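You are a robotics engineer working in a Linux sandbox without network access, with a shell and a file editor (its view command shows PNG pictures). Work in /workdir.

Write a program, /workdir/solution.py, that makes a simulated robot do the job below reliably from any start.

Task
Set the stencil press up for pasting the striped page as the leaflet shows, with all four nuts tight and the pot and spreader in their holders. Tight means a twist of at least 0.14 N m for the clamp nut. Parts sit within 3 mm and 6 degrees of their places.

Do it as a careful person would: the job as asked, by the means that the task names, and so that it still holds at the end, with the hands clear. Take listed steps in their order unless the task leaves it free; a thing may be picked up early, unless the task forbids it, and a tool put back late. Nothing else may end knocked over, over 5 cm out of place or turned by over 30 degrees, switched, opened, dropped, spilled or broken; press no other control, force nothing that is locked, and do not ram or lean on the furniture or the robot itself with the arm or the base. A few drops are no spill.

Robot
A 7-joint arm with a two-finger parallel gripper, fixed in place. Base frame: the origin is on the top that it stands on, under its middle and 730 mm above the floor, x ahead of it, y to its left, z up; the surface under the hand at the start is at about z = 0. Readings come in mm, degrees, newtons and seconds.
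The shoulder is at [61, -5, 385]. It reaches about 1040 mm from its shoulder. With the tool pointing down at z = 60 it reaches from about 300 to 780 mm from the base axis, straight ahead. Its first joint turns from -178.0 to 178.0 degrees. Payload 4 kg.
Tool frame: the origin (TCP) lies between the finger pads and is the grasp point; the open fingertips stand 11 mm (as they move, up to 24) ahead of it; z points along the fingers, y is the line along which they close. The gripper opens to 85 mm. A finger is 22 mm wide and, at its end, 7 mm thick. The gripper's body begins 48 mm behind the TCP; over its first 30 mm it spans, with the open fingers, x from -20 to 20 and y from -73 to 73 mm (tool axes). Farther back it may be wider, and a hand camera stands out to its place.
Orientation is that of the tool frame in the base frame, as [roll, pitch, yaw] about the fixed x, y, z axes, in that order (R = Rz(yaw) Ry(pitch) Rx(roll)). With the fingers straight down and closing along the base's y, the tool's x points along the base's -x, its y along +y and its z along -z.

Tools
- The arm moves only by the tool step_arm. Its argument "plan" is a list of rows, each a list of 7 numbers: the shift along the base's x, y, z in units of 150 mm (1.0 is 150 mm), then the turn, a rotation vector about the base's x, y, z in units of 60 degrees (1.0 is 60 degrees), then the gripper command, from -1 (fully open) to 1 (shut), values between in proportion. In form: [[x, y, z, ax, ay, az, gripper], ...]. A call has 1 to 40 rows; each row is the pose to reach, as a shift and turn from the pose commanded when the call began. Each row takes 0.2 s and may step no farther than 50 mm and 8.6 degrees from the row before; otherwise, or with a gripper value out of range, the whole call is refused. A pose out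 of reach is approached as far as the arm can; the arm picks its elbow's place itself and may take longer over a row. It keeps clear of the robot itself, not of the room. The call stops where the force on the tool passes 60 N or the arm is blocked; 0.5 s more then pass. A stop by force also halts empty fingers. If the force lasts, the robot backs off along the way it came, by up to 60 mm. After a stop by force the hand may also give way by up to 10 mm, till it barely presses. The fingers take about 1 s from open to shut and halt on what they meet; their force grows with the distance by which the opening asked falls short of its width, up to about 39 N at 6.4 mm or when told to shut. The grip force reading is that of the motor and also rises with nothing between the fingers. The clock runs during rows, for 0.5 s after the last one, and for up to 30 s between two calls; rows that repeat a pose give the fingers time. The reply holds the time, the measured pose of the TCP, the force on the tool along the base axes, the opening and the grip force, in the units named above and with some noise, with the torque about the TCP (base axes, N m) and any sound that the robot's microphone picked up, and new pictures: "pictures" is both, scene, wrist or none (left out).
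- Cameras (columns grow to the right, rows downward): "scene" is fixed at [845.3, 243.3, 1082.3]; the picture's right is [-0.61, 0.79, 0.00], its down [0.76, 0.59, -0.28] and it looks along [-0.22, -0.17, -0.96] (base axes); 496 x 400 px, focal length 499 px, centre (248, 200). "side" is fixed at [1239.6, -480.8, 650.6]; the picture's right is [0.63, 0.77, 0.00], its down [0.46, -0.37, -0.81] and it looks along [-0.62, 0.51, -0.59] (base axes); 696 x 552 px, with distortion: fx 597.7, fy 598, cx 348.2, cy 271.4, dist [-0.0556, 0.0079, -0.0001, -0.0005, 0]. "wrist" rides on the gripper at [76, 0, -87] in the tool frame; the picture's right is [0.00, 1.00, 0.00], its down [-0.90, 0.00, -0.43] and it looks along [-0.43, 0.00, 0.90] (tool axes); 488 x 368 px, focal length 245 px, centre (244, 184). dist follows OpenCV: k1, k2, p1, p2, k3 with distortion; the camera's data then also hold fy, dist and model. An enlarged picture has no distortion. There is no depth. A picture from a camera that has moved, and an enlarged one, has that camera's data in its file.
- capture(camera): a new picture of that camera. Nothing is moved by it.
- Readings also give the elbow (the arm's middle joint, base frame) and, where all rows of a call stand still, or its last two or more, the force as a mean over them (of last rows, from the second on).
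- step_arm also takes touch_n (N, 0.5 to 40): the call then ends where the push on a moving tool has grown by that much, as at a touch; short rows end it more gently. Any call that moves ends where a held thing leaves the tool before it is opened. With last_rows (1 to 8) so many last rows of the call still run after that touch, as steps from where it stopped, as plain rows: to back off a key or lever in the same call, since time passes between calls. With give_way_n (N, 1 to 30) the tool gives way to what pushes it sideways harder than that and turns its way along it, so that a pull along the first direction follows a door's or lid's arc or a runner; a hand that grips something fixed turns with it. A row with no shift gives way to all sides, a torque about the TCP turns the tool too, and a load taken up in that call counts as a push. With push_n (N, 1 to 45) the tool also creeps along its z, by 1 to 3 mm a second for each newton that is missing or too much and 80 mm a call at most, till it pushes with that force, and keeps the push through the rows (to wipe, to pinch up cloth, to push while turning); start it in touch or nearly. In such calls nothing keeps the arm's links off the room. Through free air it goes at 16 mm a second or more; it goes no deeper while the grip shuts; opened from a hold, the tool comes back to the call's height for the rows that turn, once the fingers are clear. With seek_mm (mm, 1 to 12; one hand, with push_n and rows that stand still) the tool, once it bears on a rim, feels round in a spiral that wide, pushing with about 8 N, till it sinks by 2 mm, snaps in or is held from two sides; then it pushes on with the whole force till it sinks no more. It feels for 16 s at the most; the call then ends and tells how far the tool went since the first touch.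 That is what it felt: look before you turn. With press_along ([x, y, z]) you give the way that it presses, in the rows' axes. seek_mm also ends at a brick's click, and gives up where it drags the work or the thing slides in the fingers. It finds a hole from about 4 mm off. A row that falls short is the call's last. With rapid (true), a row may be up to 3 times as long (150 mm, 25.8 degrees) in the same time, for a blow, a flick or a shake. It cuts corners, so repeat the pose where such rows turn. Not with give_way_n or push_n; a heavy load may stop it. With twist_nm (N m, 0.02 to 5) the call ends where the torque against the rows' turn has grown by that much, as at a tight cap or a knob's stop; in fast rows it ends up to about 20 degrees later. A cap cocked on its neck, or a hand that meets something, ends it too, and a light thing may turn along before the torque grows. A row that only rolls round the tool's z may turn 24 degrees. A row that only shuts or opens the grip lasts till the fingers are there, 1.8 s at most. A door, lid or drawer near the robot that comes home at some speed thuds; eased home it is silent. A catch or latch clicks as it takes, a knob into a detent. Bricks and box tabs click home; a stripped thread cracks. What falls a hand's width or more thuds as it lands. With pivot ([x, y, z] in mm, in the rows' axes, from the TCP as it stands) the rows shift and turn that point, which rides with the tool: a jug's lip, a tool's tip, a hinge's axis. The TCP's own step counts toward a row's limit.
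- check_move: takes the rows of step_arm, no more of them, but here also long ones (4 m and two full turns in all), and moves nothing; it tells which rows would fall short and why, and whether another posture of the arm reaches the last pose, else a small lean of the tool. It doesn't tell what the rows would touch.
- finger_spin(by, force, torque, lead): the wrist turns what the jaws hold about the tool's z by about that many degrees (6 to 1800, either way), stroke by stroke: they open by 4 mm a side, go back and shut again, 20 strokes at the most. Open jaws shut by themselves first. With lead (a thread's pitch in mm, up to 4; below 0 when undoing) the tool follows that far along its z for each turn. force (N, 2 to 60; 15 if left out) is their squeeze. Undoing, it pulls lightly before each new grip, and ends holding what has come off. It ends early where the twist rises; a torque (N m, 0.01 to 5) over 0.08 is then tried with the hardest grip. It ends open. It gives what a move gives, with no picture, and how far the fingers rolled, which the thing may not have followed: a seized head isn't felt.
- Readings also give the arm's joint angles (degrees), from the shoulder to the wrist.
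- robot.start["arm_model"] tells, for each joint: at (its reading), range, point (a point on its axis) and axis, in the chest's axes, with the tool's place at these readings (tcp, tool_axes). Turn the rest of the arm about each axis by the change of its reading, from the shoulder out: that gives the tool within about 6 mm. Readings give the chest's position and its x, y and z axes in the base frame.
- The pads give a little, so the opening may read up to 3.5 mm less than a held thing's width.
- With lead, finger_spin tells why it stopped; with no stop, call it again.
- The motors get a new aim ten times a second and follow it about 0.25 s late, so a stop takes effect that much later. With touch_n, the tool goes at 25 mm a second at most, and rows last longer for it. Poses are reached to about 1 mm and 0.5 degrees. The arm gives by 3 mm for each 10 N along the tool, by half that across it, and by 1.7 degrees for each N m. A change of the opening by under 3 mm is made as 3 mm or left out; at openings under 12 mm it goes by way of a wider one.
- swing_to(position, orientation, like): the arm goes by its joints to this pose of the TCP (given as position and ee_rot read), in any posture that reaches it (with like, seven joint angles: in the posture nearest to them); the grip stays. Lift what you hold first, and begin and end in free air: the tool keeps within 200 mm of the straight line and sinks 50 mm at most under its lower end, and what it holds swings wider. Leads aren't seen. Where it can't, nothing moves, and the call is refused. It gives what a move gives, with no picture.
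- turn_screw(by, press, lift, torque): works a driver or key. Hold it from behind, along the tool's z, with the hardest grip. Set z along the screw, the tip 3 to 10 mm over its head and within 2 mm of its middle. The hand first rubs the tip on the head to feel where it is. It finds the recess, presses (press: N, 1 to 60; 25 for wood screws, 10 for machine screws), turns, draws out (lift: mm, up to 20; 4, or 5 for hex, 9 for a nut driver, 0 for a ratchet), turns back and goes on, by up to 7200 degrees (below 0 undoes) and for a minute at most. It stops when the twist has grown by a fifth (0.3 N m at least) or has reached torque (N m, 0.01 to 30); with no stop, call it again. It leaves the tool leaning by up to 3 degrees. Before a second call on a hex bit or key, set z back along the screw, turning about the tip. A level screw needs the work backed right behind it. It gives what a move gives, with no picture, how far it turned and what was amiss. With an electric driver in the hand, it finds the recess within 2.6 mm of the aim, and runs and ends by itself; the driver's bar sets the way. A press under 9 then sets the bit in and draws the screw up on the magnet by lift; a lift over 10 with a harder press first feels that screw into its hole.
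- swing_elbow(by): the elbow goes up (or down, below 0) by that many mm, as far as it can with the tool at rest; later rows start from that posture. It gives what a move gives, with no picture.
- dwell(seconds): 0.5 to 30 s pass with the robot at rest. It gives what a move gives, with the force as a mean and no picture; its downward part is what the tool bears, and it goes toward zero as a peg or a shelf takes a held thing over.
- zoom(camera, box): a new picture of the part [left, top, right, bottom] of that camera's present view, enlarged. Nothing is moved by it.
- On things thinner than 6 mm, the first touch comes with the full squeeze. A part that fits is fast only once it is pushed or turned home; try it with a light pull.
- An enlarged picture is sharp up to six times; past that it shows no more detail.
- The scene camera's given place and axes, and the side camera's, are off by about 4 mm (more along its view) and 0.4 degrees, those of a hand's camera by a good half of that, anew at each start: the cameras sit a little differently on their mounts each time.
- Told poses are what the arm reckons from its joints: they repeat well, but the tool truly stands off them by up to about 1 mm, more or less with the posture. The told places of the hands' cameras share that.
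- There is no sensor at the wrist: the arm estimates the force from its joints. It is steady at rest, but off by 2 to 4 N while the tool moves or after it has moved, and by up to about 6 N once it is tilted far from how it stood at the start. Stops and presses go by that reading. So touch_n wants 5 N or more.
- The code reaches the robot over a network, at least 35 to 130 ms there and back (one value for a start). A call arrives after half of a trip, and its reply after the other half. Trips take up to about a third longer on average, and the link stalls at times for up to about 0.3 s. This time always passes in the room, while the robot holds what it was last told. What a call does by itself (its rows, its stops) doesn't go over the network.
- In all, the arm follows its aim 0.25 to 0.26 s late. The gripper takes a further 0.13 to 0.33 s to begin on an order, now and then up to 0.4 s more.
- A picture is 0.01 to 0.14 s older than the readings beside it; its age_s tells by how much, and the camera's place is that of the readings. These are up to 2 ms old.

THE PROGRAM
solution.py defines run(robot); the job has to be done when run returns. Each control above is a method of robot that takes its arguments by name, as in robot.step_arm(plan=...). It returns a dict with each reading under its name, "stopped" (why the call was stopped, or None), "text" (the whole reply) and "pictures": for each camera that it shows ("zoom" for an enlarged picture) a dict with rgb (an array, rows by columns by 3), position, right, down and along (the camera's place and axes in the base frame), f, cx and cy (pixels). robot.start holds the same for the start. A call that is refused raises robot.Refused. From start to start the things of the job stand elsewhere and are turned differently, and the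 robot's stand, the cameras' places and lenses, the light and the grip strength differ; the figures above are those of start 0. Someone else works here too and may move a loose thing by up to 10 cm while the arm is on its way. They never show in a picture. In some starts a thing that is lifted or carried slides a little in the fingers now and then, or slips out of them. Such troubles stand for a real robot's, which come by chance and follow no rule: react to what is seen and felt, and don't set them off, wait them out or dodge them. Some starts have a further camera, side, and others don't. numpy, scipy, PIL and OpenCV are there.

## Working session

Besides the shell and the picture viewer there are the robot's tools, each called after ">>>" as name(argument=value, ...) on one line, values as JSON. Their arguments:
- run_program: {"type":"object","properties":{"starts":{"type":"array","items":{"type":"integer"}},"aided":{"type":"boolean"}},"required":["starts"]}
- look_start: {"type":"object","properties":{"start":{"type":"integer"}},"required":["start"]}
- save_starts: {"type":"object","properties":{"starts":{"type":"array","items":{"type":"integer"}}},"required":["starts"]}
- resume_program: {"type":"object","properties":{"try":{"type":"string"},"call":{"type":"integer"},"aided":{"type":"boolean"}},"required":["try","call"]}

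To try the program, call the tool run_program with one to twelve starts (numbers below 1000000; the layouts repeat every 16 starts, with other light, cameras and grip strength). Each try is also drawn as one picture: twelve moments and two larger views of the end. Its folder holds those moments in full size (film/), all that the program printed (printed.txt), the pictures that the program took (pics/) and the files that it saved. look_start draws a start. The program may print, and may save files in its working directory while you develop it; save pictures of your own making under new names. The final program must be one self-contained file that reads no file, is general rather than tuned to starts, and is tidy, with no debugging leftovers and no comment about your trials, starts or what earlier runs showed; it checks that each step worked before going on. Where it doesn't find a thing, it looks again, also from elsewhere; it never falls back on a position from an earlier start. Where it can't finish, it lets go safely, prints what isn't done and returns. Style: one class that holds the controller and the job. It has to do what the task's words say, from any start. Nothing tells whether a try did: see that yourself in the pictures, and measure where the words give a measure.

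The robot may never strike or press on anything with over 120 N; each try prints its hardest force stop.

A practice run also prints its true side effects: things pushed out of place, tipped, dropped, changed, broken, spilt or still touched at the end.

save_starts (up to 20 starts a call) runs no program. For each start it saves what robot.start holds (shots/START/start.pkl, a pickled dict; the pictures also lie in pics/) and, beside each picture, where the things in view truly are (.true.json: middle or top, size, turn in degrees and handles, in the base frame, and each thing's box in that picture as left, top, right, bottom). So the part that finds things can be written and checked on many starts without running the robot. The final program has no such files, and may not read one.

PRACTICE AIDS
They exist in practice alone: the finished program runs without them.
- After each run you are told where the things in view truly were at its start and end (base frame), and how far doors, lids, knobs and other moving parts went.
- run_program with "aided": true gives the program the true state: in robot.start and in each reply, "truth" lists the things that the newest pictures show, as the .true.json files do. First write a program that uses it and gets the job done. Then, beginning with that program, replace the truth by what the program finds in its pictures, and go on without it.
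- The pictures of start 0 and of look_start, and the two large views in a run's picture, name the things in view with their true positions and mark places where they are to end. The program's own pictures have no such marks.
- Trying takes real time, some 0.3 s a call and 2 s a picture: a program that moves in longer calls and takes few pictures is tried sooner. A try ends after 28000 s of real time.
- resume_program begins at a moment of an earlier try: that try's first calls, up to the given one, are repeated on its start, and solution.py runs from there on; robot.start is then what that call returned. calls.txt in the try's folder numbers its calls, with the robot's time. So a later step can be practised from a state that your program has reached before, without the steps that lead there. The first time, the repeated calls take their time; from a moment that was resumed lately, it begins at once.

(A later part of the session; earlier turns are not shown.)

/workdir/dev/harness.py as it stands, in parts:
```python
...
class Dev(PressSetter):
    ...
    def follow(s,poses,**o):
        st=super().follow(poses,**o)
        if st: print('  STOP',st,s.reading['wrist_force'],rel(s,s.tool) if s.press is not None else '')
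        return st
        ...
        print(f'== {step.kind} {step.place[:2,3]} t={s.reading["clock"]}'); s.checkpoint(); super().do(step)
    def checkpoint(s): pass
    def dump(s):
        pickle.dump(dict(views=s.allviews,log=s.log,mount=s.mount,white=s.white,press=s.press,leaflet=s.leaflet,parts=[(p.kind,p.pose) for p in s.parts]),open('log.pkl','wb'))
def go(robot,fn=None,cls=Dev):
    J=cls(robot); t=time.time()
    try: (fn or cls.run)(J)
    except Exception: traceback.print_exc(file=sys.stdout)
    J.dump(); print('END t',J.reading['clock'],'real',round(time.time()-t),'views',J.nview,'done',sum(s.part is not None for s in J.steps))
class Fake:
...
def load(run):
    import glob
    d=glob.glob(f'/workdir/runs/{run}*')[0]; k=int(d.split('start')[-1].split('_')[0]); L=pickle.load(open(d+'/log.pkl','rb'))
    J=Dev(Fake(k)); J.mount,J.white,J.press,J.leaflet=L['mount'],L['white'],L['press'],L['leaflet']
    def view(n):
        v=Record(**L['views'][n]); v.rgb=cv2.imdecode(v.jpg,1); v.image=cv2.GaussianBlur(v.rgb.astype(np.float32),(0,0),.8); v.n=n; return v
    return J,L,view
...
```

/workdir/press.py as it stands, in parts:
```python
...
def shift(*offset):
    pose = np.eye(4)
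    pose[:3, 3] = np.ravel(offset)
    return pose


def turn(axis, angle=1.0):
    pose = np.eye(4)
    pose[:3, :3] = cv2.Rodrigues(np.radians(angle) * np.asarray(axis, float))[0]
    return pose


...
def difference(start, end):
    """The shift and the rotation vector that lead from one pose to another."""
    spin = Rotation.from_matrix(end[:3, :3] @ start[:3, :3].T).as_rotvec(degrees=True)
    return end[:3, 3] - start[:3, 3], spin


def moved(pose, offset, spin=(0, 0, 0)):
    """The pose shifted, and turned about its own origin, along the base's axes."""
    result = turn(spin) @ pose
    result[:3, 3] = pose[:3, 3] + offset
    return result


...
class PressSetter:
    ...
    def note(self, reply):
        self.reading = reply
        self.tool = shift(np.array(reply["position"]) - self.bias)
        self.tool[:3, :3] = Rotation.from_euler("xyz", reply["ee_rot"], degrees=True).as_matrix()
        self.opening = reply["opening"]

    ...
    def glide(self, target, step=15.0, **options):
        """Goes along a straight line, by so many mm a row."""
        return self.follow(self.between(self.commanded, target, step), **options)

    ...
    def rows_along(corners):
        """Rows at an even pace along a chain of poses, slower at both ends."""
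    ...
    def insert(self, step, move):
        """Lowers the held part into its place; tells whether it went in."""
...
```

>>> run_program(starts=[2])

```text
start 2: the program ran to its end; ended at 283 s after 295 calls; force stops 0; side effects: none; picture: runs/009_start2/film.png
truly, at the start (base frame, mm): mounted striped page middle [395.0, -204.0, 15.0], turned 45.0 degrees; framed leaf stencil middle [647.0, 258.0, 16.0], turned 45.0 degrees; red register pin middle [515.0, 203.0, 19.0], turned -110.0 degrees; clamp bar middle [191.0, -246.0, 10.0], turned 45.0 degrees; red register pin middle [442.0, 78.0, 19.0], turned 137.0 degrees; clamp bar middle [262.0, -71.0, 14.0], turned 135.0 degrees; sealed paste pot middle [745.0, 76.0, 30.0], turned -21.0 degrees; pink paste spreader middle [708.0, 172.0, 21.0], turned 135.0 degrees; clamp nut middle [303.0, -99.0, 14.0], turned -113.0 degrees; clamp nut middle [306.0, -325.0, 14.0], turned 86.0 degrees; clamp nut middle [317.0, 16.0, 14.0], turned 151.0 degrees; clamp nut middle [198.0, -168.0, 14.0], turned -22.0 degrees; press leaflet middle [288.0, 229.0, 133.0], turned 40.0 degrees; pink project board middle [520.0, 4.0, 10.0], turned 45.0 degrees; stencil press middle [534.0, -11.0, 28.0], turned 45.0 degrees
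truly, at the end (base frame, mm): mounted striped page middle [510.0, -34.0, 26.0], turned 45.0 degrees; framed leaf stencil middle [523.0, -48.0, 30.0], turned 45.0 degrees; red register pin middle [485.0, 50.0, 23.0], turned -110.0 degrees; clamp bar middle [191.0, -246.0, 10.0], turned 45.0 degrees; red register pin middle [429.0, -10.0, 28.0], turned 171.0 degrees; clamp bar middle [469.0, -101.0, 31.0], turned 45.0 degrees; sealed paste pot middle [745.0, 76.0, 30.0], turned -21.0 degrees; pink paste spreader middle [708.0, 172.0, 21.0], turned 135.0 degrees; clamp nut middle [303.0, -99.0, 14.0], turned -113.0 degrees; clamp nut middle [306.0, -325.0, 14.0], turned 86.0 degrees; clamp nut middle [317.0, 16.0, 14.0], turned 151.0 degrees; clamp nut middle [198.0, -168.0, 14.0], turned -22.0 degrees; stencil press middle [534.0, -11.0, 28.0], turned 45.0 degrees; pink project board middle [520.0, 4.0, 10.0], turned 45.0 degrees; press leaflet middle [288.0, 229.0, 133.0], turned 40.0 degrees; shut purple tin middle [85.0, -269.0, 11.0], turned 57.0 degrees
-35.53 -19.14  50.48] z[-0. -0.  1.] yaw 0.3 inhand d [ 0.01  0.05 -0.13] [ 0.22 -0.13  0.01]
  lined up t=242.8 F [-0.3, 1.0, -1.1] T [-0.27, 0.05, 0.04] op 11.9 gf 24.3  off [-0.04 -0.19 26.93]
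  lowered t=248.1 F [0.0, 0.4, 1.8] T [-0.36, 0.17, 0.17] op 11.9 gf 24.1  off [ 0.06 -0.29 -0.47]
  [84] press 0.88 d [ 0.38 -0.65 -0.15] [-0.12 -0.15 -0.03]
  [84] stencil 0.93 [-34.42 -19.01  21.73] z[-0.    0.01  1.  ] yaw -0.0
seated True [ 0.49 -0.11 -0.06] [-0.44 -0.42  0.01] 0.9280908029071345
== bar [-111.  -18.] t=251.3
MOVE bar t=251.3 cost 4.2 stage False  from tilt 20 post [  2.  53. 137.  14.   5.  42.] to tilt 20 post [-20.  57.  90.  -9.  50. -27.] grip [-0.   -0.   25.02]
  [85] bar 0.89 [-235.76  149.23   14.  ] z[-0.  0.  1.] yaw 90.0
MOVE bar t=254.1 cost 4.2 stage False  from tilt 20 post [  2.  53. 137.  13.   5.  42.] to tilt 20 post [-20.  57.  90.  -9.  50. -27.] grip [-0.   -0.   25.02]
  [86] bar 0.90 [-235.7   149.51   14.  ] z[-0.  0.  1.] yaw 90.0
  gripped t=262.0 F [0.0, 1.4, 0.2] T [-0.31, 0.14, 0.24] op 20.0 gf 24.1 
  [87] press 0.34 d [-0.13 -1.02 -0.1 ] [-0.02  0.01 -0.08]
  [87] bar 0.89 [-112.07  -16.58   68.13] z[-0. -0.  1.] yaw -179.9 inhand d [-0.85  0.03  1.62] [ 0.05 -0.22  0.06]
  [88] press 0.27 d [ 0.09 -0.71 -0.12] [-0.03 -0.01 -0.05]
  [88] bar 0.90 [-110.6   -18.07   57.64] z[ 0. -0.  1.] yaw -179.9 inhand d [ 0.01 -0.    0.01] [0.04 0.01 0.02]
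  lined up t=274.8 F [-0.5, 1.4, -1.1] T [-0.22, 0.0, 0.08] op 20.0 gf 24.2  off [-0.13  0.42 23.64]
  lowered t=279.7 F [-0.2, 0.8, 2.0] T [-0.06, 0.12, 0.12] op 20.0 gf 23.5  off [ 0.27  0.92 -0.86]
  [89] press 0.74 d [-0.24 -0.04 -0.05] [-0.03 -0.01 -0.05]
  [89] bar 0.89 [-110.6   -18.3    30.97] z[-0.    0.01  1.  ] yaw -179.8
seated True [0.74 0.2  0.03] [-0.21 -0.31  0.23] 0.8943399125929264
== bar [ 41. -18.] t=283.1
Traceback (most recent call last):
  File "/workdir/dev/harness.py", line 57, in go
    try: (fn or cls.run)(J)
         ~~~~~~~~~~~~~~~^^^
  File "/workdir/press.py", line 1539, in run
    self.do(step)
    ~~~~~~~^^^^^^
  File "/workdir/dev/harness.py", line 51, in do
    print(f'== {step.kind} {step.place[:2,3]} t={s.reading["clock"]}'); s.checkpoint(); super().do(step)
                                                                                        ~~~~~~~~~~^^^^^^
  File "/workdir/press.py", line 1532, in do
    raise Stuck(f"the {step.kind} could not be placed")
press.Stuck: the bar could not be placed
END t 283.1 real 247 views 90 done 5
```

```bash
cd /workdir; sed -n '/== page/,/== bar/p' runs/009_start2/printed.txt | cut -c1-190; python3 dev/harness.py 009 28-89 8 244 >/dev/null
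```

```text
== page [-35.   1.] t=29.5
MOVE page t=29.5 cost 1.5 stage False  from tilt 10 post [-31.  51. 120.  -3.  19. -15.] to tilt 10 post [ -3.  51. 109.  -7.  27. -44.] grip [77.39 -0.   14.87]
  [25] page 0.93 [-236.15  -39.73    7.95] z[-0.  0.  1.] yaw 0.0
MOVE page t=32.6 cost 1.5 stage False  from tilt 10 post [-31.  51. 121.  -3.  18. -15.] to tilt 10 post [ -3.  51. 109.  -7.  27. -44.] grip [77.39 -0.   14.87]
  [26] page 0.94 [-235.86  -39.68    7.95] z[-0.  0.  1.] yaw -0.0
  gripped t=39.3 F [0.6, 1.4, -0.1] T [-0.27, 0.13, 0.09] op 30.0 gf 23.1 
  [27] press 0.45 d [-0.42  0.21 -0.11] [-0.04 -0.02 -0.01]
  [27] page 0.93 [-35.01   1.57  64.02] z[-0.    0.01  1.  ] yaw -0.1 inhand d [-0.43  0.02  0.26] [-0.01  0.3  -0.06]
  [28] press 0.47 d [-0.55  0.47 -0.29] [-0.1  -0.06 -0.04]
  [28] page 0.95 [-35.56   1.1   25.76] z[0. 0. 1.] yaw -0.1 inhand d [-0.08 -0.02 -0.05] [-0.02  0.03  0.02]
  lined up t=51.2 F [0.0, 0.6, -0.5] T [-0.05, 0.04, 0.05] op 30.0 gf 23.8  off [ 0.67 -0.22  4.7 ]
  lowered t=53.0 F [-0.7, 1.2, 5.6] T [-0.38, 0.05, -0.07] op 30.0 gf 23.7  off [ 0.27 -0.22  0.  ]
  [29] press 0.92 d [-0.53  0.29 -0.01] [-0.06 -0.02 -0.01]
  [29] page 0.86 [-35.62   1.13  18.95] z[-0.   -0.01  1.  ] yaw -0.1
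seated True [ 0.07 -0.19 -0.03] [ 0.39  0.12 -0.07] 0.8563218390804598
== pin [-77.  78.] t=56.6
MOVE pin t=56.6 cost 0.7 stage False  from tilt 10 post [  7.  52. 109.  -6.  28. -34.] to tilt 10 post [ -1.  50. 112.   0.  28.   1.] grip [ 4.    0.   20.07]
  [30] pin 0.88 [ -2.81 128.38  22.83] z[-0.  0.  1.] yaw -13.4
MOVE pin t=59.3 cost 0.6 stage False  from tilt 10 post [  7.  52. 109.  -6.  27. -37.] to tilt 10 post [ -1.  50. 112.   0.  28.   1.] grip [ 4.    0.   20.07]
  [31] pin 0.86 [ -2.9  128.41  22.83] z[-0.  0.  1.] yaw -9.7
  gripped t=69.1 F [-0.1, 0.3, -0.4] T [0.04, 0.06, 0.11] op 13.5 gf 23.8 
  [32] press 0.85 d [-0.4  -0.23 -0.02] [-0.04 -0.04 -0.01]
  [33] pin 0.76 [-77.75  78.96  77.57] z[ 0.03 -0.02  1.  ] yaw -44.8 inhand d [-1.32  0.1   1.63] [-0.43 -1.96  0.06]
  [34] press 0.61 d [-0.36 -0.42 -0.03] [-0.01 -0.01  0.03]
  [35] pin 0.83 [-76.67  77.4   40.83] z[-0.    0.02  1.  ] yaw -44.9 inhand d [-0.24 -0.02  0.21] [-0.65  0.46  0.1 ]
  lined up t=80.6 F [-0.4, 0.1, -1.1] T [-0.04, 0.03, 0.08] op 13.5 gf 23.9  off [-0.44  0.14  9.66]
  STOP stopped in row 6: the force on the tool changed by as much as was asked; the commanded pose now lies on the row's line, as far along as the tool got [0.2, 0.0, -0.2] [-77.33  77.31  5
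  lowered t=82.3 F [0.2, 0.0, -0.2] T [-0.03, 0.06, 0.08] op 13.5 gf 23.2 stopped in row 6: the force on the tool changed by as much as was asked; the commanded pose now lies on the row's li
  [36] press 0.63 d [-0.64 -0.4  -0.02] [-0.01 -0.    0.02]
  [37] pin 0.80 [-77.04  77.78  39.75] z[0. 0. 1.] yaw -44.9 inhand d [ 0.07 -0.02 -0.06] [-0.34  0.14  0.05]
  lined up t=86.3 F [0.5, 0.5, -1.1] T [-0.17, 0.09, 0.13] op 13.5 gf 22.9  off [-0.42  0.04 11.1 ]
  STOP stopped in row 10: the force on the tool changed by as much as was asked; the commanded pose now lies on the row's line, as far along as the tool got [0.2, 0.2, -0.2] [-77.97  77.23  
  lowered t=88.8 F [0.2, 0.2, -0.2] T [0.11, 0.1, 0.18] op 13.5 gf 24.4 stopped in row 10: the force on the tool changed by as much as was asked; the commanded pose now lies on the row's lin
  [38] press 0.80 d [-0.56 -0.27 -0.11] [-0.02 -0.04  0.  ]
  [39] pin 0.33 [-79.93  79.88  27.76] z[0. 0. 1.] yaw -44.7
seated False [-3.18 -0.14 -0.04] [-0.1   0.04  0.21] 0.3269230769230769
  [40] pin 0.86 [-82.37  82.36  29.54] z[-0.35  0.35  0.87] yaw -45.2
MOVE pin t=92.0 cost 1.5 stage False  from tilt 0 post [ -2.  47. 124.  -0.   9.   2.] to tilt 30 post [-1. 61. 89.  1. 60.  1.] grip [ 4.    0.   20.07]
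  [41] pin 0.86 [-82.03  81.92  29.58] z[-0.36  0.36  0.86] yaw -44.5
MOVE pin t=94.3 cost 1.6 stage False  from tilt 1 post [ -1.  47. 125.   0.   7.   2.] to tilt 30 post [-1. 61. 89.  1. 60.  1.] grip [ 4.    0.   20.07]
  [42] pin 0.86 [-82.11  81.89  29.86] z[-0.36  0.36  0.86] yaw -43.5
  gripped t=100.8 F [1.3, 1.4, 0.7] T [-0.27, 0.3, 0.09] op 14.0 gf 23.9 
  [43] press 0.92 d [-0.73 -0.21  0.08] [-0.02 -0.02 -0.  ]
  [44] pin 0.91 [-78.26  79.46  78.75] z[ 0.02 -0.03  1.  ] yaw -44.9 inhand d [-1.25  0.18  1.16] [ 0.14 -2.14 -0.09]
  [45] press 0.67 d [-0.38 -0.05 -0.07] [-0.04 -0.04 -0.06]
  [46] pin 0.85 [-77.36  78.47  40.93] z[ 0.01 -0.01  1.  ] yaw -45.0 inhand d [ 0.12  0.02 -0.18] [ 0.52 -0.53 -0.27]
  lined up t=112.6 F [1.2, 0.2, -2.1] T [-0.04, 0.22, -0.07] op 14.0 gf 24.1  off [ 0.66  0.22 11.07]
  STOP stopped in row 7: the force on the tool changed by as much as was asked; the commanded pose now lies on the row's line, as far along as the tool got [0.8, 0.2, -1.2] [-71.17  73.01  5
  lowered t=114.5 F [0.8, 0.2, -1.2] T [0.01, 0.14, 0.06] op 14.0 gf 23.5 stopped in row 7: the force on the tool changed by as much as was asked; the commanded pose now lies on the row's li
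  [47] press 0.60 d [-0.43 -0.21 -0.06] [-0.04 -0.05 -0.02]
  [48] pin 0.88 [-76.1   77.16  40.41] z[-0.01  0.02  1.  ] yaw -44.9 inhand d [ 0.41  0.06 -0.65] [-0.28  1.03  0.15]
  lined up t=118.6 F [-0.5, 0.5, -0.4] T [-0.04, -0.05, -0.02] op 14.0 gf 23.7  off [ 0.19  0.71 11.49]
  STOP stopped in row 8: the force on the tool changed by as much as was asked; the commanded pose now lies on the row's line, as far along as the tool got [-0.4, -0.1, -0.4] [-71.95  74.07 
  lowered t=120.7 F [-0.4, -0.1, -0.4] T [-0.03, -0.07, -0.02] op 14.0 gf 23.4 stopped in row 8: the force on the tool changed by as much as was asked; the commanded pose now lies on the row
  [49] press 0.64 d [-0.68 -0.32 -0.02] [-0.04 -0.03 -0.02]
  [50] pin 0.86 [-77.37  77.06  39.38] z[-0.01  0.    1.  ] yaw -44.9 inhand d [ 0.07 -0.02 -0.2 ] [ 0.09  0.39 -0.04]
  lined up t=124.8 F [0.2, 1.7, -1.1] T [-0.22, -0.02, 0.17] op 14.0 gf 23.5  off [-0.29  0.31 11.23]
  STOP stopped in row 7: the force on the tool changed by as much as was asked; the commanded pose now lies on the row's line, as far along as the tool got [0.4, 1.6, -1.0] [-72.16  73.15  5
  lowered t=126.7 F [0.4, 1.6, -1.0] T [-0.19, 0.08, 0.22] op 14.0 gf 24.2 stopped in row 7: the force on the tool changed by as much as was asked; the commanded pose now lies on the row's l
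  [51] press 0.68 d [-0.64 -0.    0.1 ] [-0.02 -0.02 -0.  ]
  [52] pin 0.88 [-77.36  77.7   40.38] z[-0. -0.  1.] yaw -44.8 inhand d [ 0.2  -0.07 -0.37] [ 0.26  0.46 -0.15]
  lined up t=130.7 F [0.4, 1.4, -0.9] T [-0.11, 0.05, 0.03] op 14.0 gf 23.9  off [-0.61 -0.53 10.85]
  STOP stopped in row 10: the force on the tool changed by as much as was asked; the commanded pose now lies on the row's line, as far along as the tool got [-0.2, 1.0, 0.1] [-72.58  73.85  
  lowered t=133.2 F [-0.2, 1.0, 0.1] T [-0.23, -0.12, 0.01] op 14.0 gf 23.8 stopped in row 10: the force on the tool changed by as much as was asked; the commanded pose now lies on the row's
  [53] press 0.83 d [-0.46 -0.19  0.01] [-0.02 -0.02  0.03]
  [54] pin 0.38 [-80.76  81.14  27.98] z[0. 0. 1.] yaw -44.6
seated False [-4.67  0.09  0.03] [-0.26 -0.1   0.57] 0.3828793453482481
  [55] pin 0.87 [-81.49  81.98  31.06] z[-0.32  0.31  0.89] yaw -45.6
MOVE pin t=136.5 cost 1.4 stage False  from tilt 3 post [ -2.  48. 121.  -0.  15.   1.] to tilt 30 post [-1. 61. 89.  1. 60.  1.] grip [ 4.    0.   20.07]
  [56] pin 0.86 [-81.45  81.74  30.34] z[-0.33  0.33  0.88] yaw -44.3
MOVE pin t=139.2 cost 1.4 stage False  from tilt 2 post [ -1.  48. 122.   0.  13.   2.] to tilt 30 post [-1. 61. 89.  1. 60.  1.] grip [ 4.    0.   20.07]
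  [57] pin 0.86 [-81.45  81.74  30.34] z[-0.33  0.33  0.88] yaw -43.7
  gripped t=145.6 F [0.0, 1.0, -0.2] T [-0.09, 0.08, 0.03] op 14.0 gf 23.7 
  [58] press 0.92 d [-0.23 -0.06  0.02] [-0.04 -0.04 -0.02]
  [59] pin 0.91 [-78.19  79.32  78.22] z[ 0.02 -0.03  1.  ] yaw -44.7 inhand d [-1.46  0.17  1.64] [ 0.14 -2.12 -0.08]
  [60] press 0.70 d [-0.61 -0.41 -0.01] [-0.03 -0.03 -0.01]
  [61] pin 0.86 [-77.56  77.15  40.86] z[ 0.   -0.01  1.  ] yaw -44.7 inhand d [ 0.07 -0.   -0.11] [ 0.51 -0.57 -0.27]
  lined up t=157.3 F [0.0, 0.5, -1.4] T [-0.05, 0.06, 0.18] op 14.0 gf 23.8  off [0.17 0.24 9.98]
  STOP stopped in row 6: the force on the tool changed by as much as was asked; the commanded pose now lies on the row's line, as far along as the tool got [0.3, 1.0, -0.7] [-71.59  72.73  5
  lowered t=159.2 F [0.3, 1.0, -0.7] T [-0.08, 0.09, 0.11] op 14.0 gf 23.6 stopped in row 6: the force on the tool changed by as much as was asked; the commanded pose now lies on the row's l
  [62] press 0.69 d [-0.64 -0.18 -0.04] [-0.04 -0.04 -0.05]
  [63] pin 0.81 [-77.92  77.2   40.31] z[-0.02  0.02  1.  ] yaw -44.7 inhand d [ 0.46  0.   -0.69] [ 0.1   1.25 -0.06]
  lined up t=163.2 F [-0.1, 1.8, 0.1] T [-0.32, -0.02, 0.17] op 14.0 gf 23.8  off [ 0.34 -0.42 10.97]
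  STOP stopped in row 6: the force on the tool changed by as much as was asked; the commanded pose now lies on the row's line, as far along as the tool got [0.2, 2.0, 0.8] [-72.65  73.08  55
  lowered t=165.1 F [0.2, 2.0, 0.8] T [-0.28, 0.03, 0.2] op 14.0 gf 24.2 stopped in row 6: the force on the tool changed by as much as was asked; the commanded pose now lies on the row's lin
  [64] press 0.64 d [-0.6  -0.09 -0.01] [-0.04 -0.03 -0.03]
  [65] pin 0.84 [-76.71  77.87  40.48] z[-0.01  0.01  1.  ] yaw -44.6 inhand d [ 0.21 -0.02 -0.42] [ 0.07  0.85 -0.05]
  lined up t=169.2 F [1.0, 1.9, -1.4] T [-0.37, 0.29, 0.15] op 14.0 gf 24.6  off [-0.13 -0.39 10.39]
  STOP stopped in row 9: the force on the tool changed by as much as was asked; the commanded pose now lies on the row's line, as far along as the tool got [0.2, 1.5, -0.4] [-73.08  73.78  5
  lowered t=171.5 F [0.2, 1.5, -0.4] T [-0.19, 0.09, 0.13] op 14.0 gf 24.0 stopped in row 9: the force on the tool changed by as much as was asked; the commanded pose now lies on the row's l
  [66] press 0.70 d [-0.59 -0.36 -0.04] [-0.04 -0.04 -0.01]
  [67] pin 0.81 [-77.73  77.43  39.87] z[-0.  0.  1.] yaw -44.7 inhand d [-0.01 -0.03 -0.02] [ 0.07  0.25 -0.04]
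  lined up t=175.6 F [0.6, 2.3, -1.0] T [-0.34, 0.03, 0.21] op 14.0 gf 24.3  off [-0.61  0.24 10.18]
  STOP stopped in row 8: the force on the tool changed by as much as was asked; the commanded pose now lies on the row's line, as far along as the tool got [-0.5, 1.8, 0.3] [-72.51  73.92  5
  lowered t=177.7 F [-0.5, 1.8, 0.3] T [-0.2, 0.0, 0.24] op 14.0 gf 24.2 stopped in row 8: the force on the tool changed by as much as was asked; the commanded pose now lies on the row's lin
  [68] press 0.26 d [-0.13 -0.36  0.02] [-0.01  0.01  0.01]
  [69] pin 0.91 [-78.57  79.05  38.76] z[ 0.04 -0.03  1.  ] yaw -44.7 inhand d [-0.76 -0.    1.04] [-0.4  -2.31  0.2 ]
  lined up t=181.8 F [-4.9, 0.4, -1.1] T [-0.22, 0.11, 0.08] op 14.0 gf 23.6  off [ 0.71 -0.27 10.81]
  STOP stopped in row 9: the force on the tool changed by as much as was asked; the commanded pose now lies on the row's line, as far along as the tool got [-2.8, -0.2, 1.1] [-71.17  72.3   
  lowered t=184.2 F [-2.8, -0.2, 1.1] T [-0.2, 0.13, 0.19] op 14.0 gf 23.6 stopped in row 9: the force on the tool changed by as much as was asked; the commanded pose now lies on the row's l
  [70] press 0.87 d [-0.23 -0.32 -0.13] [-0.05 -0.04 -0.04]
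  [71] pin 0.71 [-75.31  76.28  27.74] z[0.01 0.   1.  ] yaw -44.6
seated True [2.38 0.29 0.  ] [-0.47  0.41  0.19] 0.7093023255813954
== pin [ 7. 78.] t=187.4
MOVE pin t=187.4 cost 0.1 stage False  from tilt 0 post [ 24.  55.  95.   0.  29. -13.] to tilt 0 post [  7.  50. 110.  -0.  20.   8.] grip [ 0.   -0.   18.07]
  [72] pin 0.85 [137.28 164.95  22.83] z[-0.  0.  1.] yaw -0.4
MOVE pin t=190.7 cost 0.1 stage False  from tilt 0 post [ 24.  55.  96.  -0.  29. -10.] to tilt 0 post [  7.  50. 110.  -0.  20.   8.] grip [ 0.   -0.   18.07]
  [73] pin 0.79 [136.91 165.13  22.83] z[-0.  0.  1.] yaw 6.3
  gripped t=198.5 F [-0.1, 1.1, 0.9] T [-0.2, 0.03, 0.12] op 14.0 gf 23.9 
  [74] press 0.67 d [-0.21 -0.32  0.03] [ 0.01 -0.   -0.04]
  [75] pin 0.82 [ 6.75 77.94 79.42] z[ 0.09 -0.05  0.99] yaw -30.1 inhand d [-0.24  0.07  0.48] [-0.18 -6.12 -0.02]
  [76] press 0.73 d [-0.44 -0.32  0.01] [-0.01 -0.01 -0.03]
  [77] pin 0.84 [ 5.58 77.58 39.28] z[-0.08  0.05  1.  ] yaw -30.1 inhand d [-1.04  0.03  1.25] [ 0.02  5.31 -0.  ]
  lined up t=211.7 F [0.4, 0.6, -0.5] T [-0.25, 0.19, 0.08] op 14.0 gf 24.1  off [-0.19 -0.03  9.74]
  lowered t=214.4 F [-2.1, 1.0, 2.8] T [-0.15, 0.35, 0.09] op 14.0 gf 24.6  off [-0.69  0.67 -1.86]
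  [78] press 0.88 d [-0.1  -0.24  0.03] [-0.01 -0.02 -0.03]
  [79] pin 0.92 [ 7.64 77.78 27.91] z[ 0.01 -0.01  1.  ] yaw -28.5
seated True [ 0.48  0.52 -0.11] [-0.19  0.87  1.71] 0.9166666666666666
== stencil [-35. -18.] t=218.1
MOVE stencil t=218.1 cost 1.3 stage False  from tilt 0 post [ 19.  72.  51.   0.  57. -64.] to tilt 0 post [-10.  55.  93.  -0.  32. -35.] grip [-56.     0.    26.38]
  [80] stencil 0.94 [269.24 112.01   7.04] z[-0.    0.01  1.  ] yaw 0.2
MOVE stencil t=221.2 cost 0.5 stage False  from tilt 0 post [20. 71. 52.  0. 56. 26.] to tilt 0 post [-10.  55.  93.  -0.  32.  55.] grip [  0.   -56.    28.09]
  [81] stencil 0.95 [269.19 111.14   7.91] z[-0.  0.  1.] yaw 0.0
  gripped t=230.8 F [0.8, 0.5, 0.2] T [-0.12, 0.29, -0.04] op 11.9 gf 23.8 
  [82] press 0.59 d [ 0.24 -0.49 -0.14] [-0.08 -0.06 -0.01]
  [82] stencil 0.92 [-34.22 -17.56  64.2 ] z[-0.01  0.    1.  ] yaw -0.2 inhand d [ 0.77 -0.12  0.59] [0.03 0.46 0.22]
  [83] press 0.54 d [ 0.21 -0.82 -0.25] [-0.09 -0.09 -0.06]
  [83] stencil 0.94 [-35.53 -19.14  50.48] z[-0. -0.  1.] yaw 0.3 inhand d [ 0.01  0.05 -0.13] [ 0.22 -0.13  0.01]
  lined up t=242.8 F [-0.3, 1.0, -1.1] T [-0.27, 0.05, 0.04] op 11.9 gf 24.3  off [-0.04 -0.19 26.93]
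  lowered t=248.1 F [0.0, 0.4, 1.8] T [-0.36, 0.17, 0.17] op 11.9 gf 24.1  off [ 0.06 -0.29 -0.47]
  [84] press 0.88 d [ 0.38 -0.65 -0.15] [-0.12 -0.15 -0.03]
  [84] stencil 0.93 [-34.42 -19.01  21.73] z[-0.    0.01  1.  ] yaw -0.0
seated True [ 0.49 -0.11 -0.06] [-0.44 -0.42  0.01] 0.9280908029071345
== bar [-111.  -18.] t=251.3
```

View /workdir/tmp/v.png

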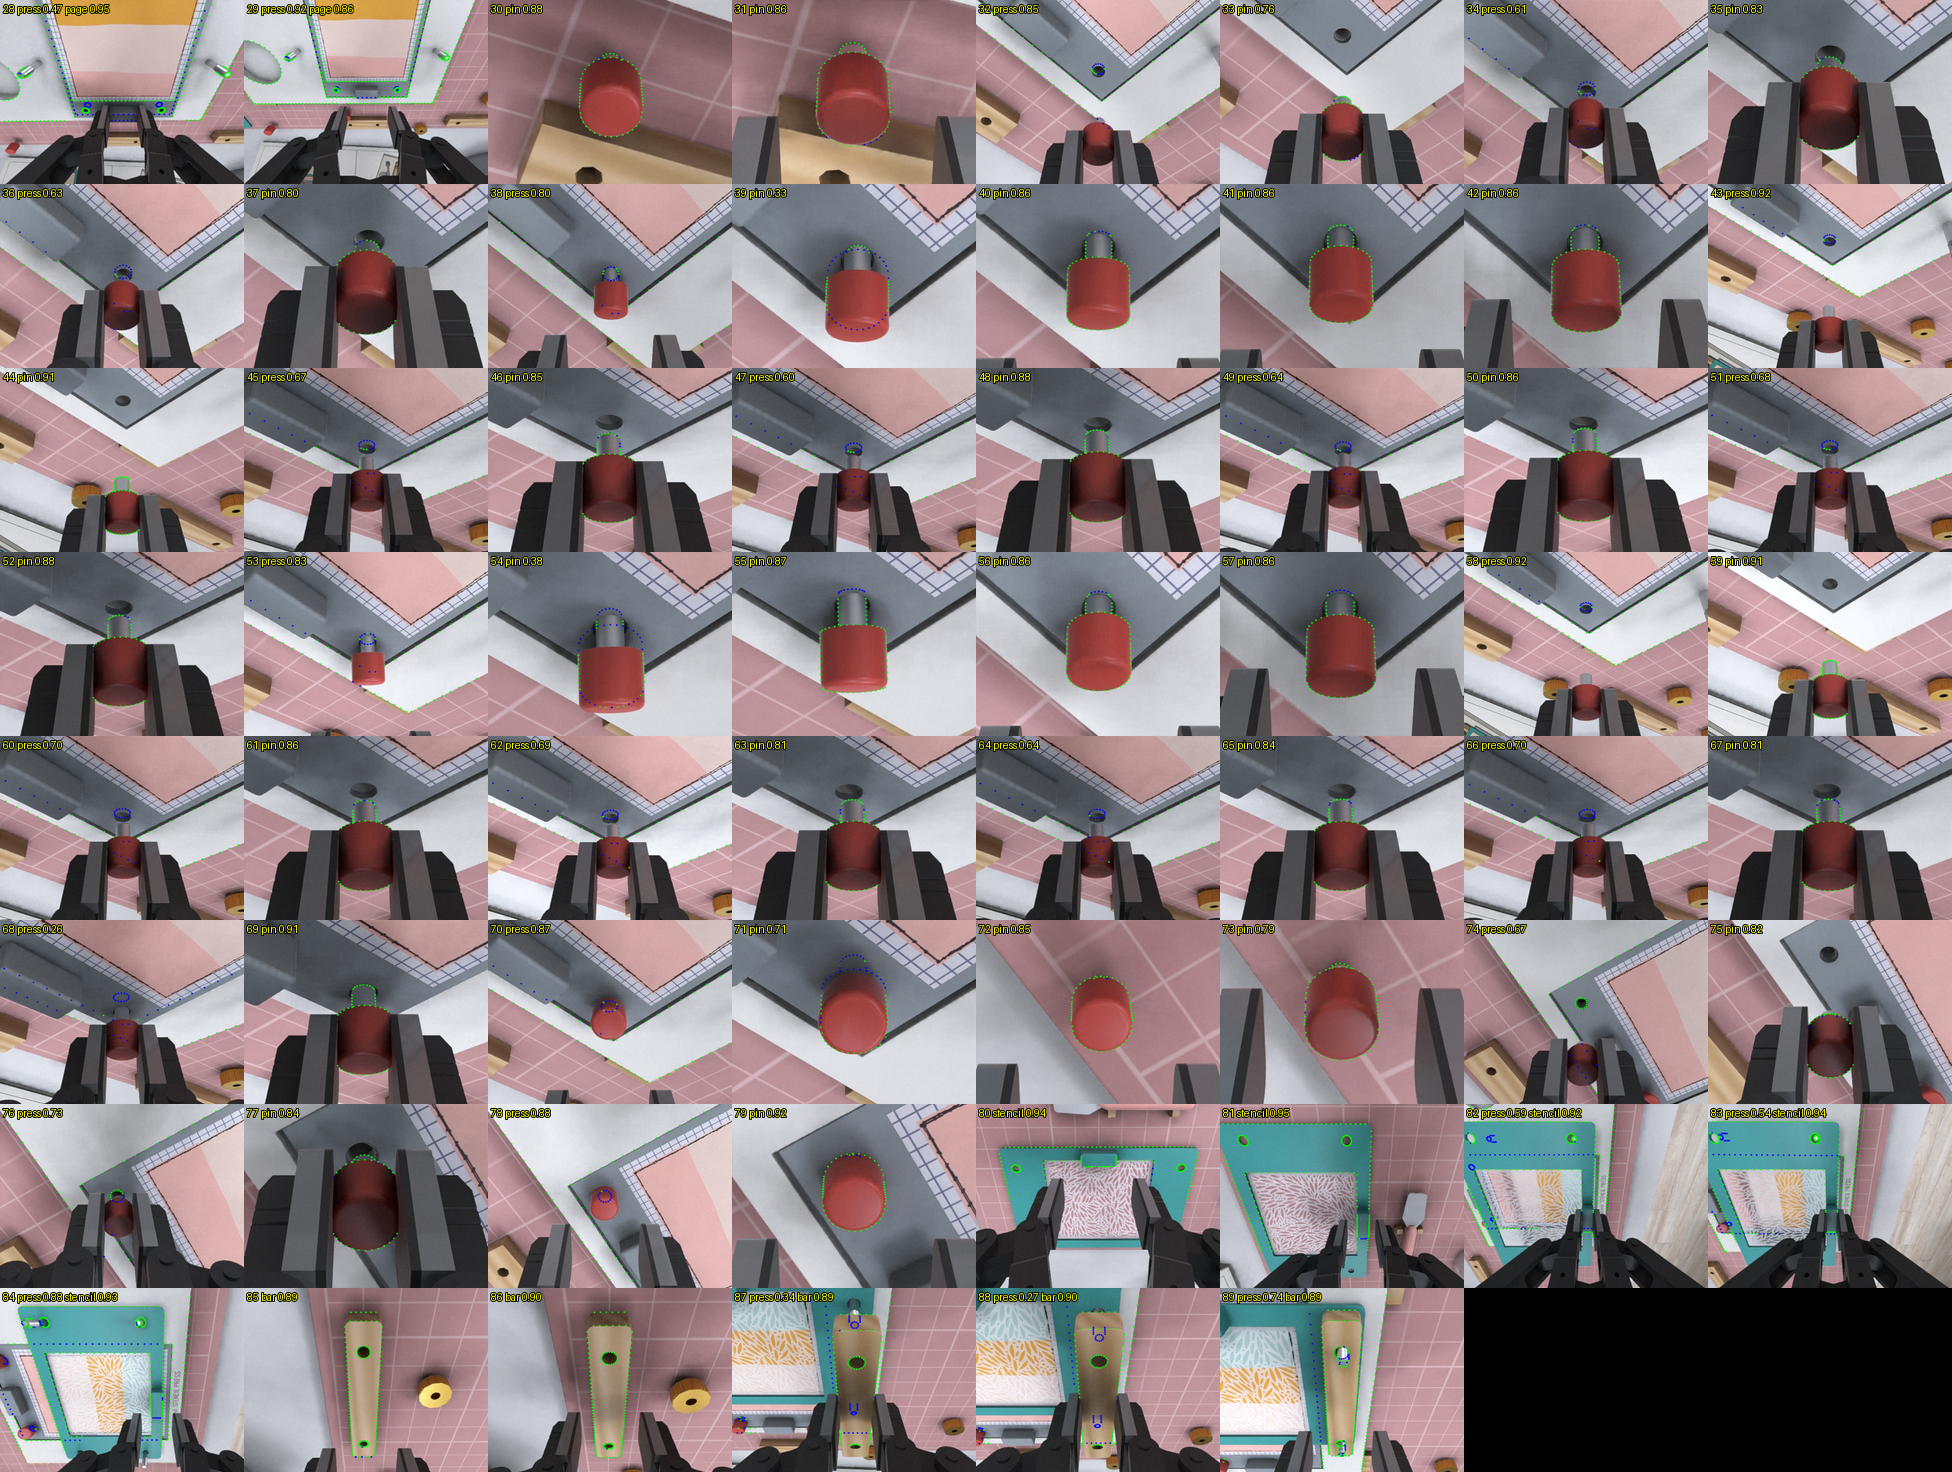

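```bash
cd /workdir; sed -n '1,4p;60,75p' runs/009_start2/calls.txt | cut -c1-200; wc -l runs/009_start2/calls.txt
python3 - <<'E'
p='/workdir/dev/harness.py'; s=open(p).read()
s=s.replace("    def checkpoint(s): pass\n",'''    def checkpoint(s):
        if not hasattr(s.robot,'n'): return
        st={k:v for k,v in s.__dict__.items() if k not in('robot','log','allviews','reading','nview')}
        pickle.dump(st,open(f'state_{s.robot.n}.pkl','wb')); print('  checkpoint call',s.robot.n)
''')
s=s.replace('''def go(robot,fn=None,cls=Dev):
    J=cls(robot); t=time.time()
''','''class Count:
    def __init__(s,robot,n=0): s.r=robot; s.n=n; s.start=robot.start; s.Refused=robot.Refused
    def __getattr__(s,k):
        f=getattr(s.r,k)
        def g(**a): s.n+=1; return f(**a)
        return g
def go(robot,fn=None,cls=Dev,resume=None):
    t=time.time()
    if resume:
        import glob
        d=glob.glob(f'/workdir/runs/{resume[0]}*')[0]; F=Fake(int(d.split('start')[-1].split('_')[0])); J=cls(F)
        J.__dict__.update(pickle.load(open(f'{d}/state_{resume[1]}.pkl','rb'))); J.robot=Count(robot,resume[1]); J.robot.start=F.start
        J.note(J.robot.dwell(seconds=.5))
    else: J=cls(Count(robot))
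''')
open(p,'w').write(s)
E
cat > solution.py <<'E'
import sys; sys.path.insert(0,'/workdir/dev')
from harness import *
def exp(J):
    rng=np.random.default_rng(0)
    for r,az,lean,tw in ((470,0,0,0),(560,-10,20,40)):
        T=turn(Z,az)@shift(r,0,130)@turn(Y,-lean)@turn(X,180)@turn(Z,tw)
        J.follow(J.rows_along([J.commanded,T]))
        e=lambda G: np.concatenate(difference(G,J.tool))
        print('arrive',e(T))
        for k in range(2): J.follow([J.commanded]*3); print(' wait',e(T))
        for trial in range(3):
            G=moved(T,[*rng.normal(0,2,2),-6*(trial+1)]); J.glide(G,3); print('desc',e(G))
            for k in range(4):
                J.glide(moved(J.commanded,(G[:3,3]-J.tool[:3,3])*[1,1,0]*(1 if trial==0 else .6) ),3); print('   nudge',e(G))
        G=moved(T,[0,0,-25]); J.glide(G,3); print('desc',e(G))
        for k in range(8):
            corr=(G[:3,3]-J.tool[:3,3])*[1,1,0]*.8; G=moved(G,[0,0,-1.5]); J.glide(moved(J.commanded,corr+[0,0,-1.5]),3); print('   step',e(G))
        J.glide(moved(J.commanded,[0,0,40]),20)
def run(robot): go(robot,exp)
E
```

```text
1 4.1 s step_arm
2 4.1 s capture
3 7.5 s step_arm
4 7.5 s capture
60 61.4 s step_arm
61 63.4 s step_arm
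62 63.4 s zoom
63 64.2 s step_arm
64 64.9 s step_arm
65 66.0 s step_arm
66 67.8 s step_arm
67 69.1 s step_arm
68 70.0 s step_arm
69 71.4 s step_arm
70 72.9 s step_arm
71 73.0 s zoom
72 73.0 s zoom
73 75.2 s step_arm
74 76.0 s step_arm
75 76.7 s step_arm
295 runs/009_start2/calls.txt
```

>>> run_program(starts=[2])

```text
start 2: the program ran to its end; ended at 232 s after 72 calls; force stops 0; side effects: none; picture: runs/010_start2/film.png
truly, at the start (base frame, mm): mounted striped page middle [395.0, -204.0, 15.0], turned 45.0 degrees; framed leaf stencil middle [647.0, 258.0, 16.0], turned 45.0 degrees; red register pin middle [515.0, 203.0, 19.0], turned -110.0 degrees; clamp bar middle [191.0, -246.0, 10.0], turned 45.0 degrees; red register pin middle [442.0, 78.0, 19.0], turned 137.0 degrees; clamp bar middle [262.0, -71.0, 14.0], turned 135.0 degrees; sealed paste pot middle [745.0, 76.0, 30.0], turned -21.0 degrees; pink paste spreader middle [708.0, 172.0, 21.0], turned 135.0 degrees; clamp nut middle [303.0, -99.0, 14.0], turned -113.0 degrees; clamp nut middle [306.0, -325.0, 14.0], turned 86.0 degrees; clamp nut middle [317.0, 16.0, 14.0], turned 151.0 degrees; clamp nut middle [198.0, -168.0, 14.0], turned -22.0 degrees; press leaflet middle [288.0, 229.0, 133.0], turned 40.0 degrees; pink project board middle [520.0, 4.0, 10.0], turned 45.0 degrees; stencil press middle [534.0, -11.0, 28.0], turned 45.0 degrees
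truly, at the end (base frame, mm): mounted striped page middle [395.0, -204.0, 15.0], turned 45.0 degrees; framed leaf stencil middle [647.0, 258.0, 16.0], turned 45.0 degrees; red register pin middle [515.0, 203.0, 19.0], turned -110.0 degrees; clamp bar middle [191.0, -246.0, 10.0], turned 45.0 degrees; red register pin middle [442.0, 78.0, 19.0], turned 137.0 degrees; clamp bar middle [262.0, -71.0, 14.0], turned 135.0 degrees; sealed paste pot middle [745.0, 76.0, 30.0], turned -21.0 degrees; pink paste spreader middle [708.0, 172.0, 21.0], turned 135.0 degrees; clamp nut middle [303.0, -99.0, 14.0], turned -113.0 degrees; clamp nut middle [306.0, -325.0, 14.0], turned 86.0 degrees; clamp nut middle [317.0, 16.0, 14.0], turned 151.0 degrees; clamp nut middle [198.0, -168.0, 14.0], turned -22.0 degrees; stencil press middle [534.0, -11.0, 28.0], turned 45.0 degrees; pink project board middle [520.0, 4.0, 10.0], turned 45.0 degrees
.27  255.93  101.2     0.03   -0.57  -99.3 ]
   nudge [-70.47 102.63 100.9    0.12  -0.49 -99.3 ]
   nudge [-33.07  46.63 101.5    0.49  -0.93 -99.3 ]
   nudge [-32.17  45.33 101.4    0.49  -0.93 -99.8 ]
   nudge [-31.67  43.43 101.7    0.49  -0.93 -99.8 ]
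desc [-218.21  313.62  101.2     0.31   -1.08  -99.79]
   nudge [-87.51 125.32 100.8    0.38  -1.16 -99.89]
   nudge [-35.01  50.62 100.7    0.47  -1.09 -99.79]
   nudge [ -28.71   39.92  100.8     0.76   -1.44 -100.29]
   nudge [ -28.11   38.82  100.6     0.76   -1.44 -100.29]
desc [-249.58  355.74  103.8     0.24   -0.99 -100.09]
   step [ -50.18   70.94  100.7     0.66   -1.68 -100.39]
   step [ -27.98   39.44  101.7     0.67   -1.52 -100.79]
   step [ -27.48   37.54  103.2     0.94   -2.04 -100.88]
   step [ -26.48   36.04  104.8     1.01   -2.13 -101.28]
   step [ -25.88   34.34  106.      1.01   -2.13 -101.28]
   step [ -25.08   33.44  107.9     0.48   -2.41 -101.77]
   step [ -24.98   31.14  109.4     0.84   -2.85 -101.76]
   step [ -24.28   29.74  110.8     0.84   -2.85 -101.76]
  STOP stopped in row 14: the arm was blocked (hand on something outside); the commanded pose is now the measured one [2.1, -1.1, 3.7] 
arrive [-349.08  482.28  117.1    29.95   -5.08  -91.1 ]
 wait [-348.38  482.58  117.2    30.41   -5.06  -91.14]
 wait [-348.38  482.58  117.2    30.39   -5.17  -91.14]
desc [ 0.82 -0.71 -1.9   0.78 -0.04  0.2 ]
   nudge [ 0.02 -0.41 -1.5   0.7  -0.1   0.2 ]
   nudge [ 0.62  0.49 -1.5   0.7  -0.1   0.2 ]
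   nudge [-1.18 -0.21 -1.5   0.7  -0.1   0.2 ]
   nudge [ 0.42  0.59 -1.6   0.7  -0.1   0.2 ]
desc [ 0.43 -0.69 -2.1   0.78 -0.04  0.2 ]
   nudge [ 0.63 -0.79 -1.9   0.7  -0.1   0.2 ]
   nudge [ 1.03  0.11 -2.    0.7  -0.1   0.2 ]
   nudge [ 0.13  0.11 -2.2   0.7  -0.1   0.2 ]
   nudge [ 0.13  0.11 -2.1   0.7  -0.1   0.2 ]
desc [ 0.57 -1.1  -2.1   0.7  -0.1   0.2 ]
   nudge [ 0.87  0.1  -2.    0.7  -0.1   0.2 ]
   nudge [ 0.77  0.   -2.1   0.7  -0.1   0.2 ]
   nudge [-0.13  0.2  -2.1   0.7  -0.1   0.2 ]
   nudge [-0.03  0.3  -2.1   0.7  -0.1   0.2 ]
desc [ 1.22 -1.22 -1.6   0.78 -0.04  0.2 ]
   step [-0.18  0.68 -2.    0.7  -0.1   0.2 ]
   step [ 0.22 -0.32 -1.7   0.7  -0.1   0.2 ]
   step [-0.48 -0.12 -1.4   0.78 -0.04  0.2 ]
   step [ 0.12 -0.52 -2.2   0.78 -0.04  0.2 ]
   step [-0.08  0.68 -1.5   0.7  -0.1   0.2 ]
   step [-0.38 -0.12 -1.    0.7  -0.1   0.2 ]
   step [ 0.42 -0.42 -2.    0.7  -0.1   0.1 ]
   step [ 0.52  0.78 -1.6   0.7  -0.1   0.2 ]
END t 231.5 real 101 views 0 done 0
```

```bash
cd /workdir; head -32 runs/010_start2/printed.txt
```

```text
arrive [-35.98  54.54 101.     0.    -0.   -98.3 ]
 wait [-36.08  54.74 101.2   -0.09  -0.07 -98.3 ]
 wait [-36.08  54.84 101.2   -0.09  -0.07 -98.3 ]
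desc [-36.04  54.81 101.5   -0.17  -0.15 -98.3 ]
   nudge [-35.74  52.81 101.4   -0.17  -0.15 -98.3 ]
   nudge [-35.04  51.61 101.6    0.2   -0.58 -98.8 ]
   nudge [-34.64  49.21 101.4    0.2   -0.58 -98.8 ]
   nudge [-34.04  48.11 101.5    0.19  -0.58 -99.3 ]
desc [-175.27  255.93  101.2     0.03   -0.57  -99.3 ]
   nudge [-70.47 102.63 100.9    0.12  -0.49 -99.3 ]
   nudge [-33.07  46.63 101.5    0.49  -0.93 -99.3 ]
   nudge [-32.17  45.33 101.4    0.49  -0.93 -99.8 ]
   nudge [-31.67  43.43 101.7    0.49  -0.93 -99.8 ]
desc [-218.21  313.62  101.2     0.31   -1.08  -99.79]
   nudge [-87.51 125.32 100.8    0.38  -1.16 -99.89]
   nudge [-35.01  50.62 100.7    0.47  -1.09 -99.79]
   nudge [ -28.71   39.92  100.8     0.76   -1.44 -100.29]
   nudge [ -28.11   38.82  100.6     0.76   -1.44 -100.29]
desc [-249.58  355.74  103.8     0.24   -0.99 -100.09]
   step [ -50.18   70.94  100.7     0.66   -1.68 -100.39]
   step [ -27.98   39.44  101.7     0.67   -1.52 -100.79]
   step [ -27.48   37.54  103.2     0.94   -2.04 -100.88]
   step [ -26.48   36.04  104.8     1.01   -2.13 -101.28]
   step [ -25.88   34.34  106.      1.01   -2.13 -101.28]
   step [ -25.08   33.44  107.9     0.48   -2.41 -101.77]
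   step [ -24.98   31.14  109.4     0.84   -2.85 -101.76]
   step [ -24.28   29.74  110.8     0.84   -2.85 -101.76]
  STOP stopped in row 14: the arm was blocked (hand on something outside); the commanded pose is now the measured one [2.1, -1.1, 3.7] 
arrive [-349.08  482.28  117.1    29.95   -5.08  -91.1 ]
 wait [-348.38  482.58  117.2    30.41   -5.06  -91.14]
 wait [-348.38  482.58  117.2    30.39   -5.17  -91.14]
desc [ 0.82 -0.71 -1.9   0.78 -0.04  0.2 ]
```

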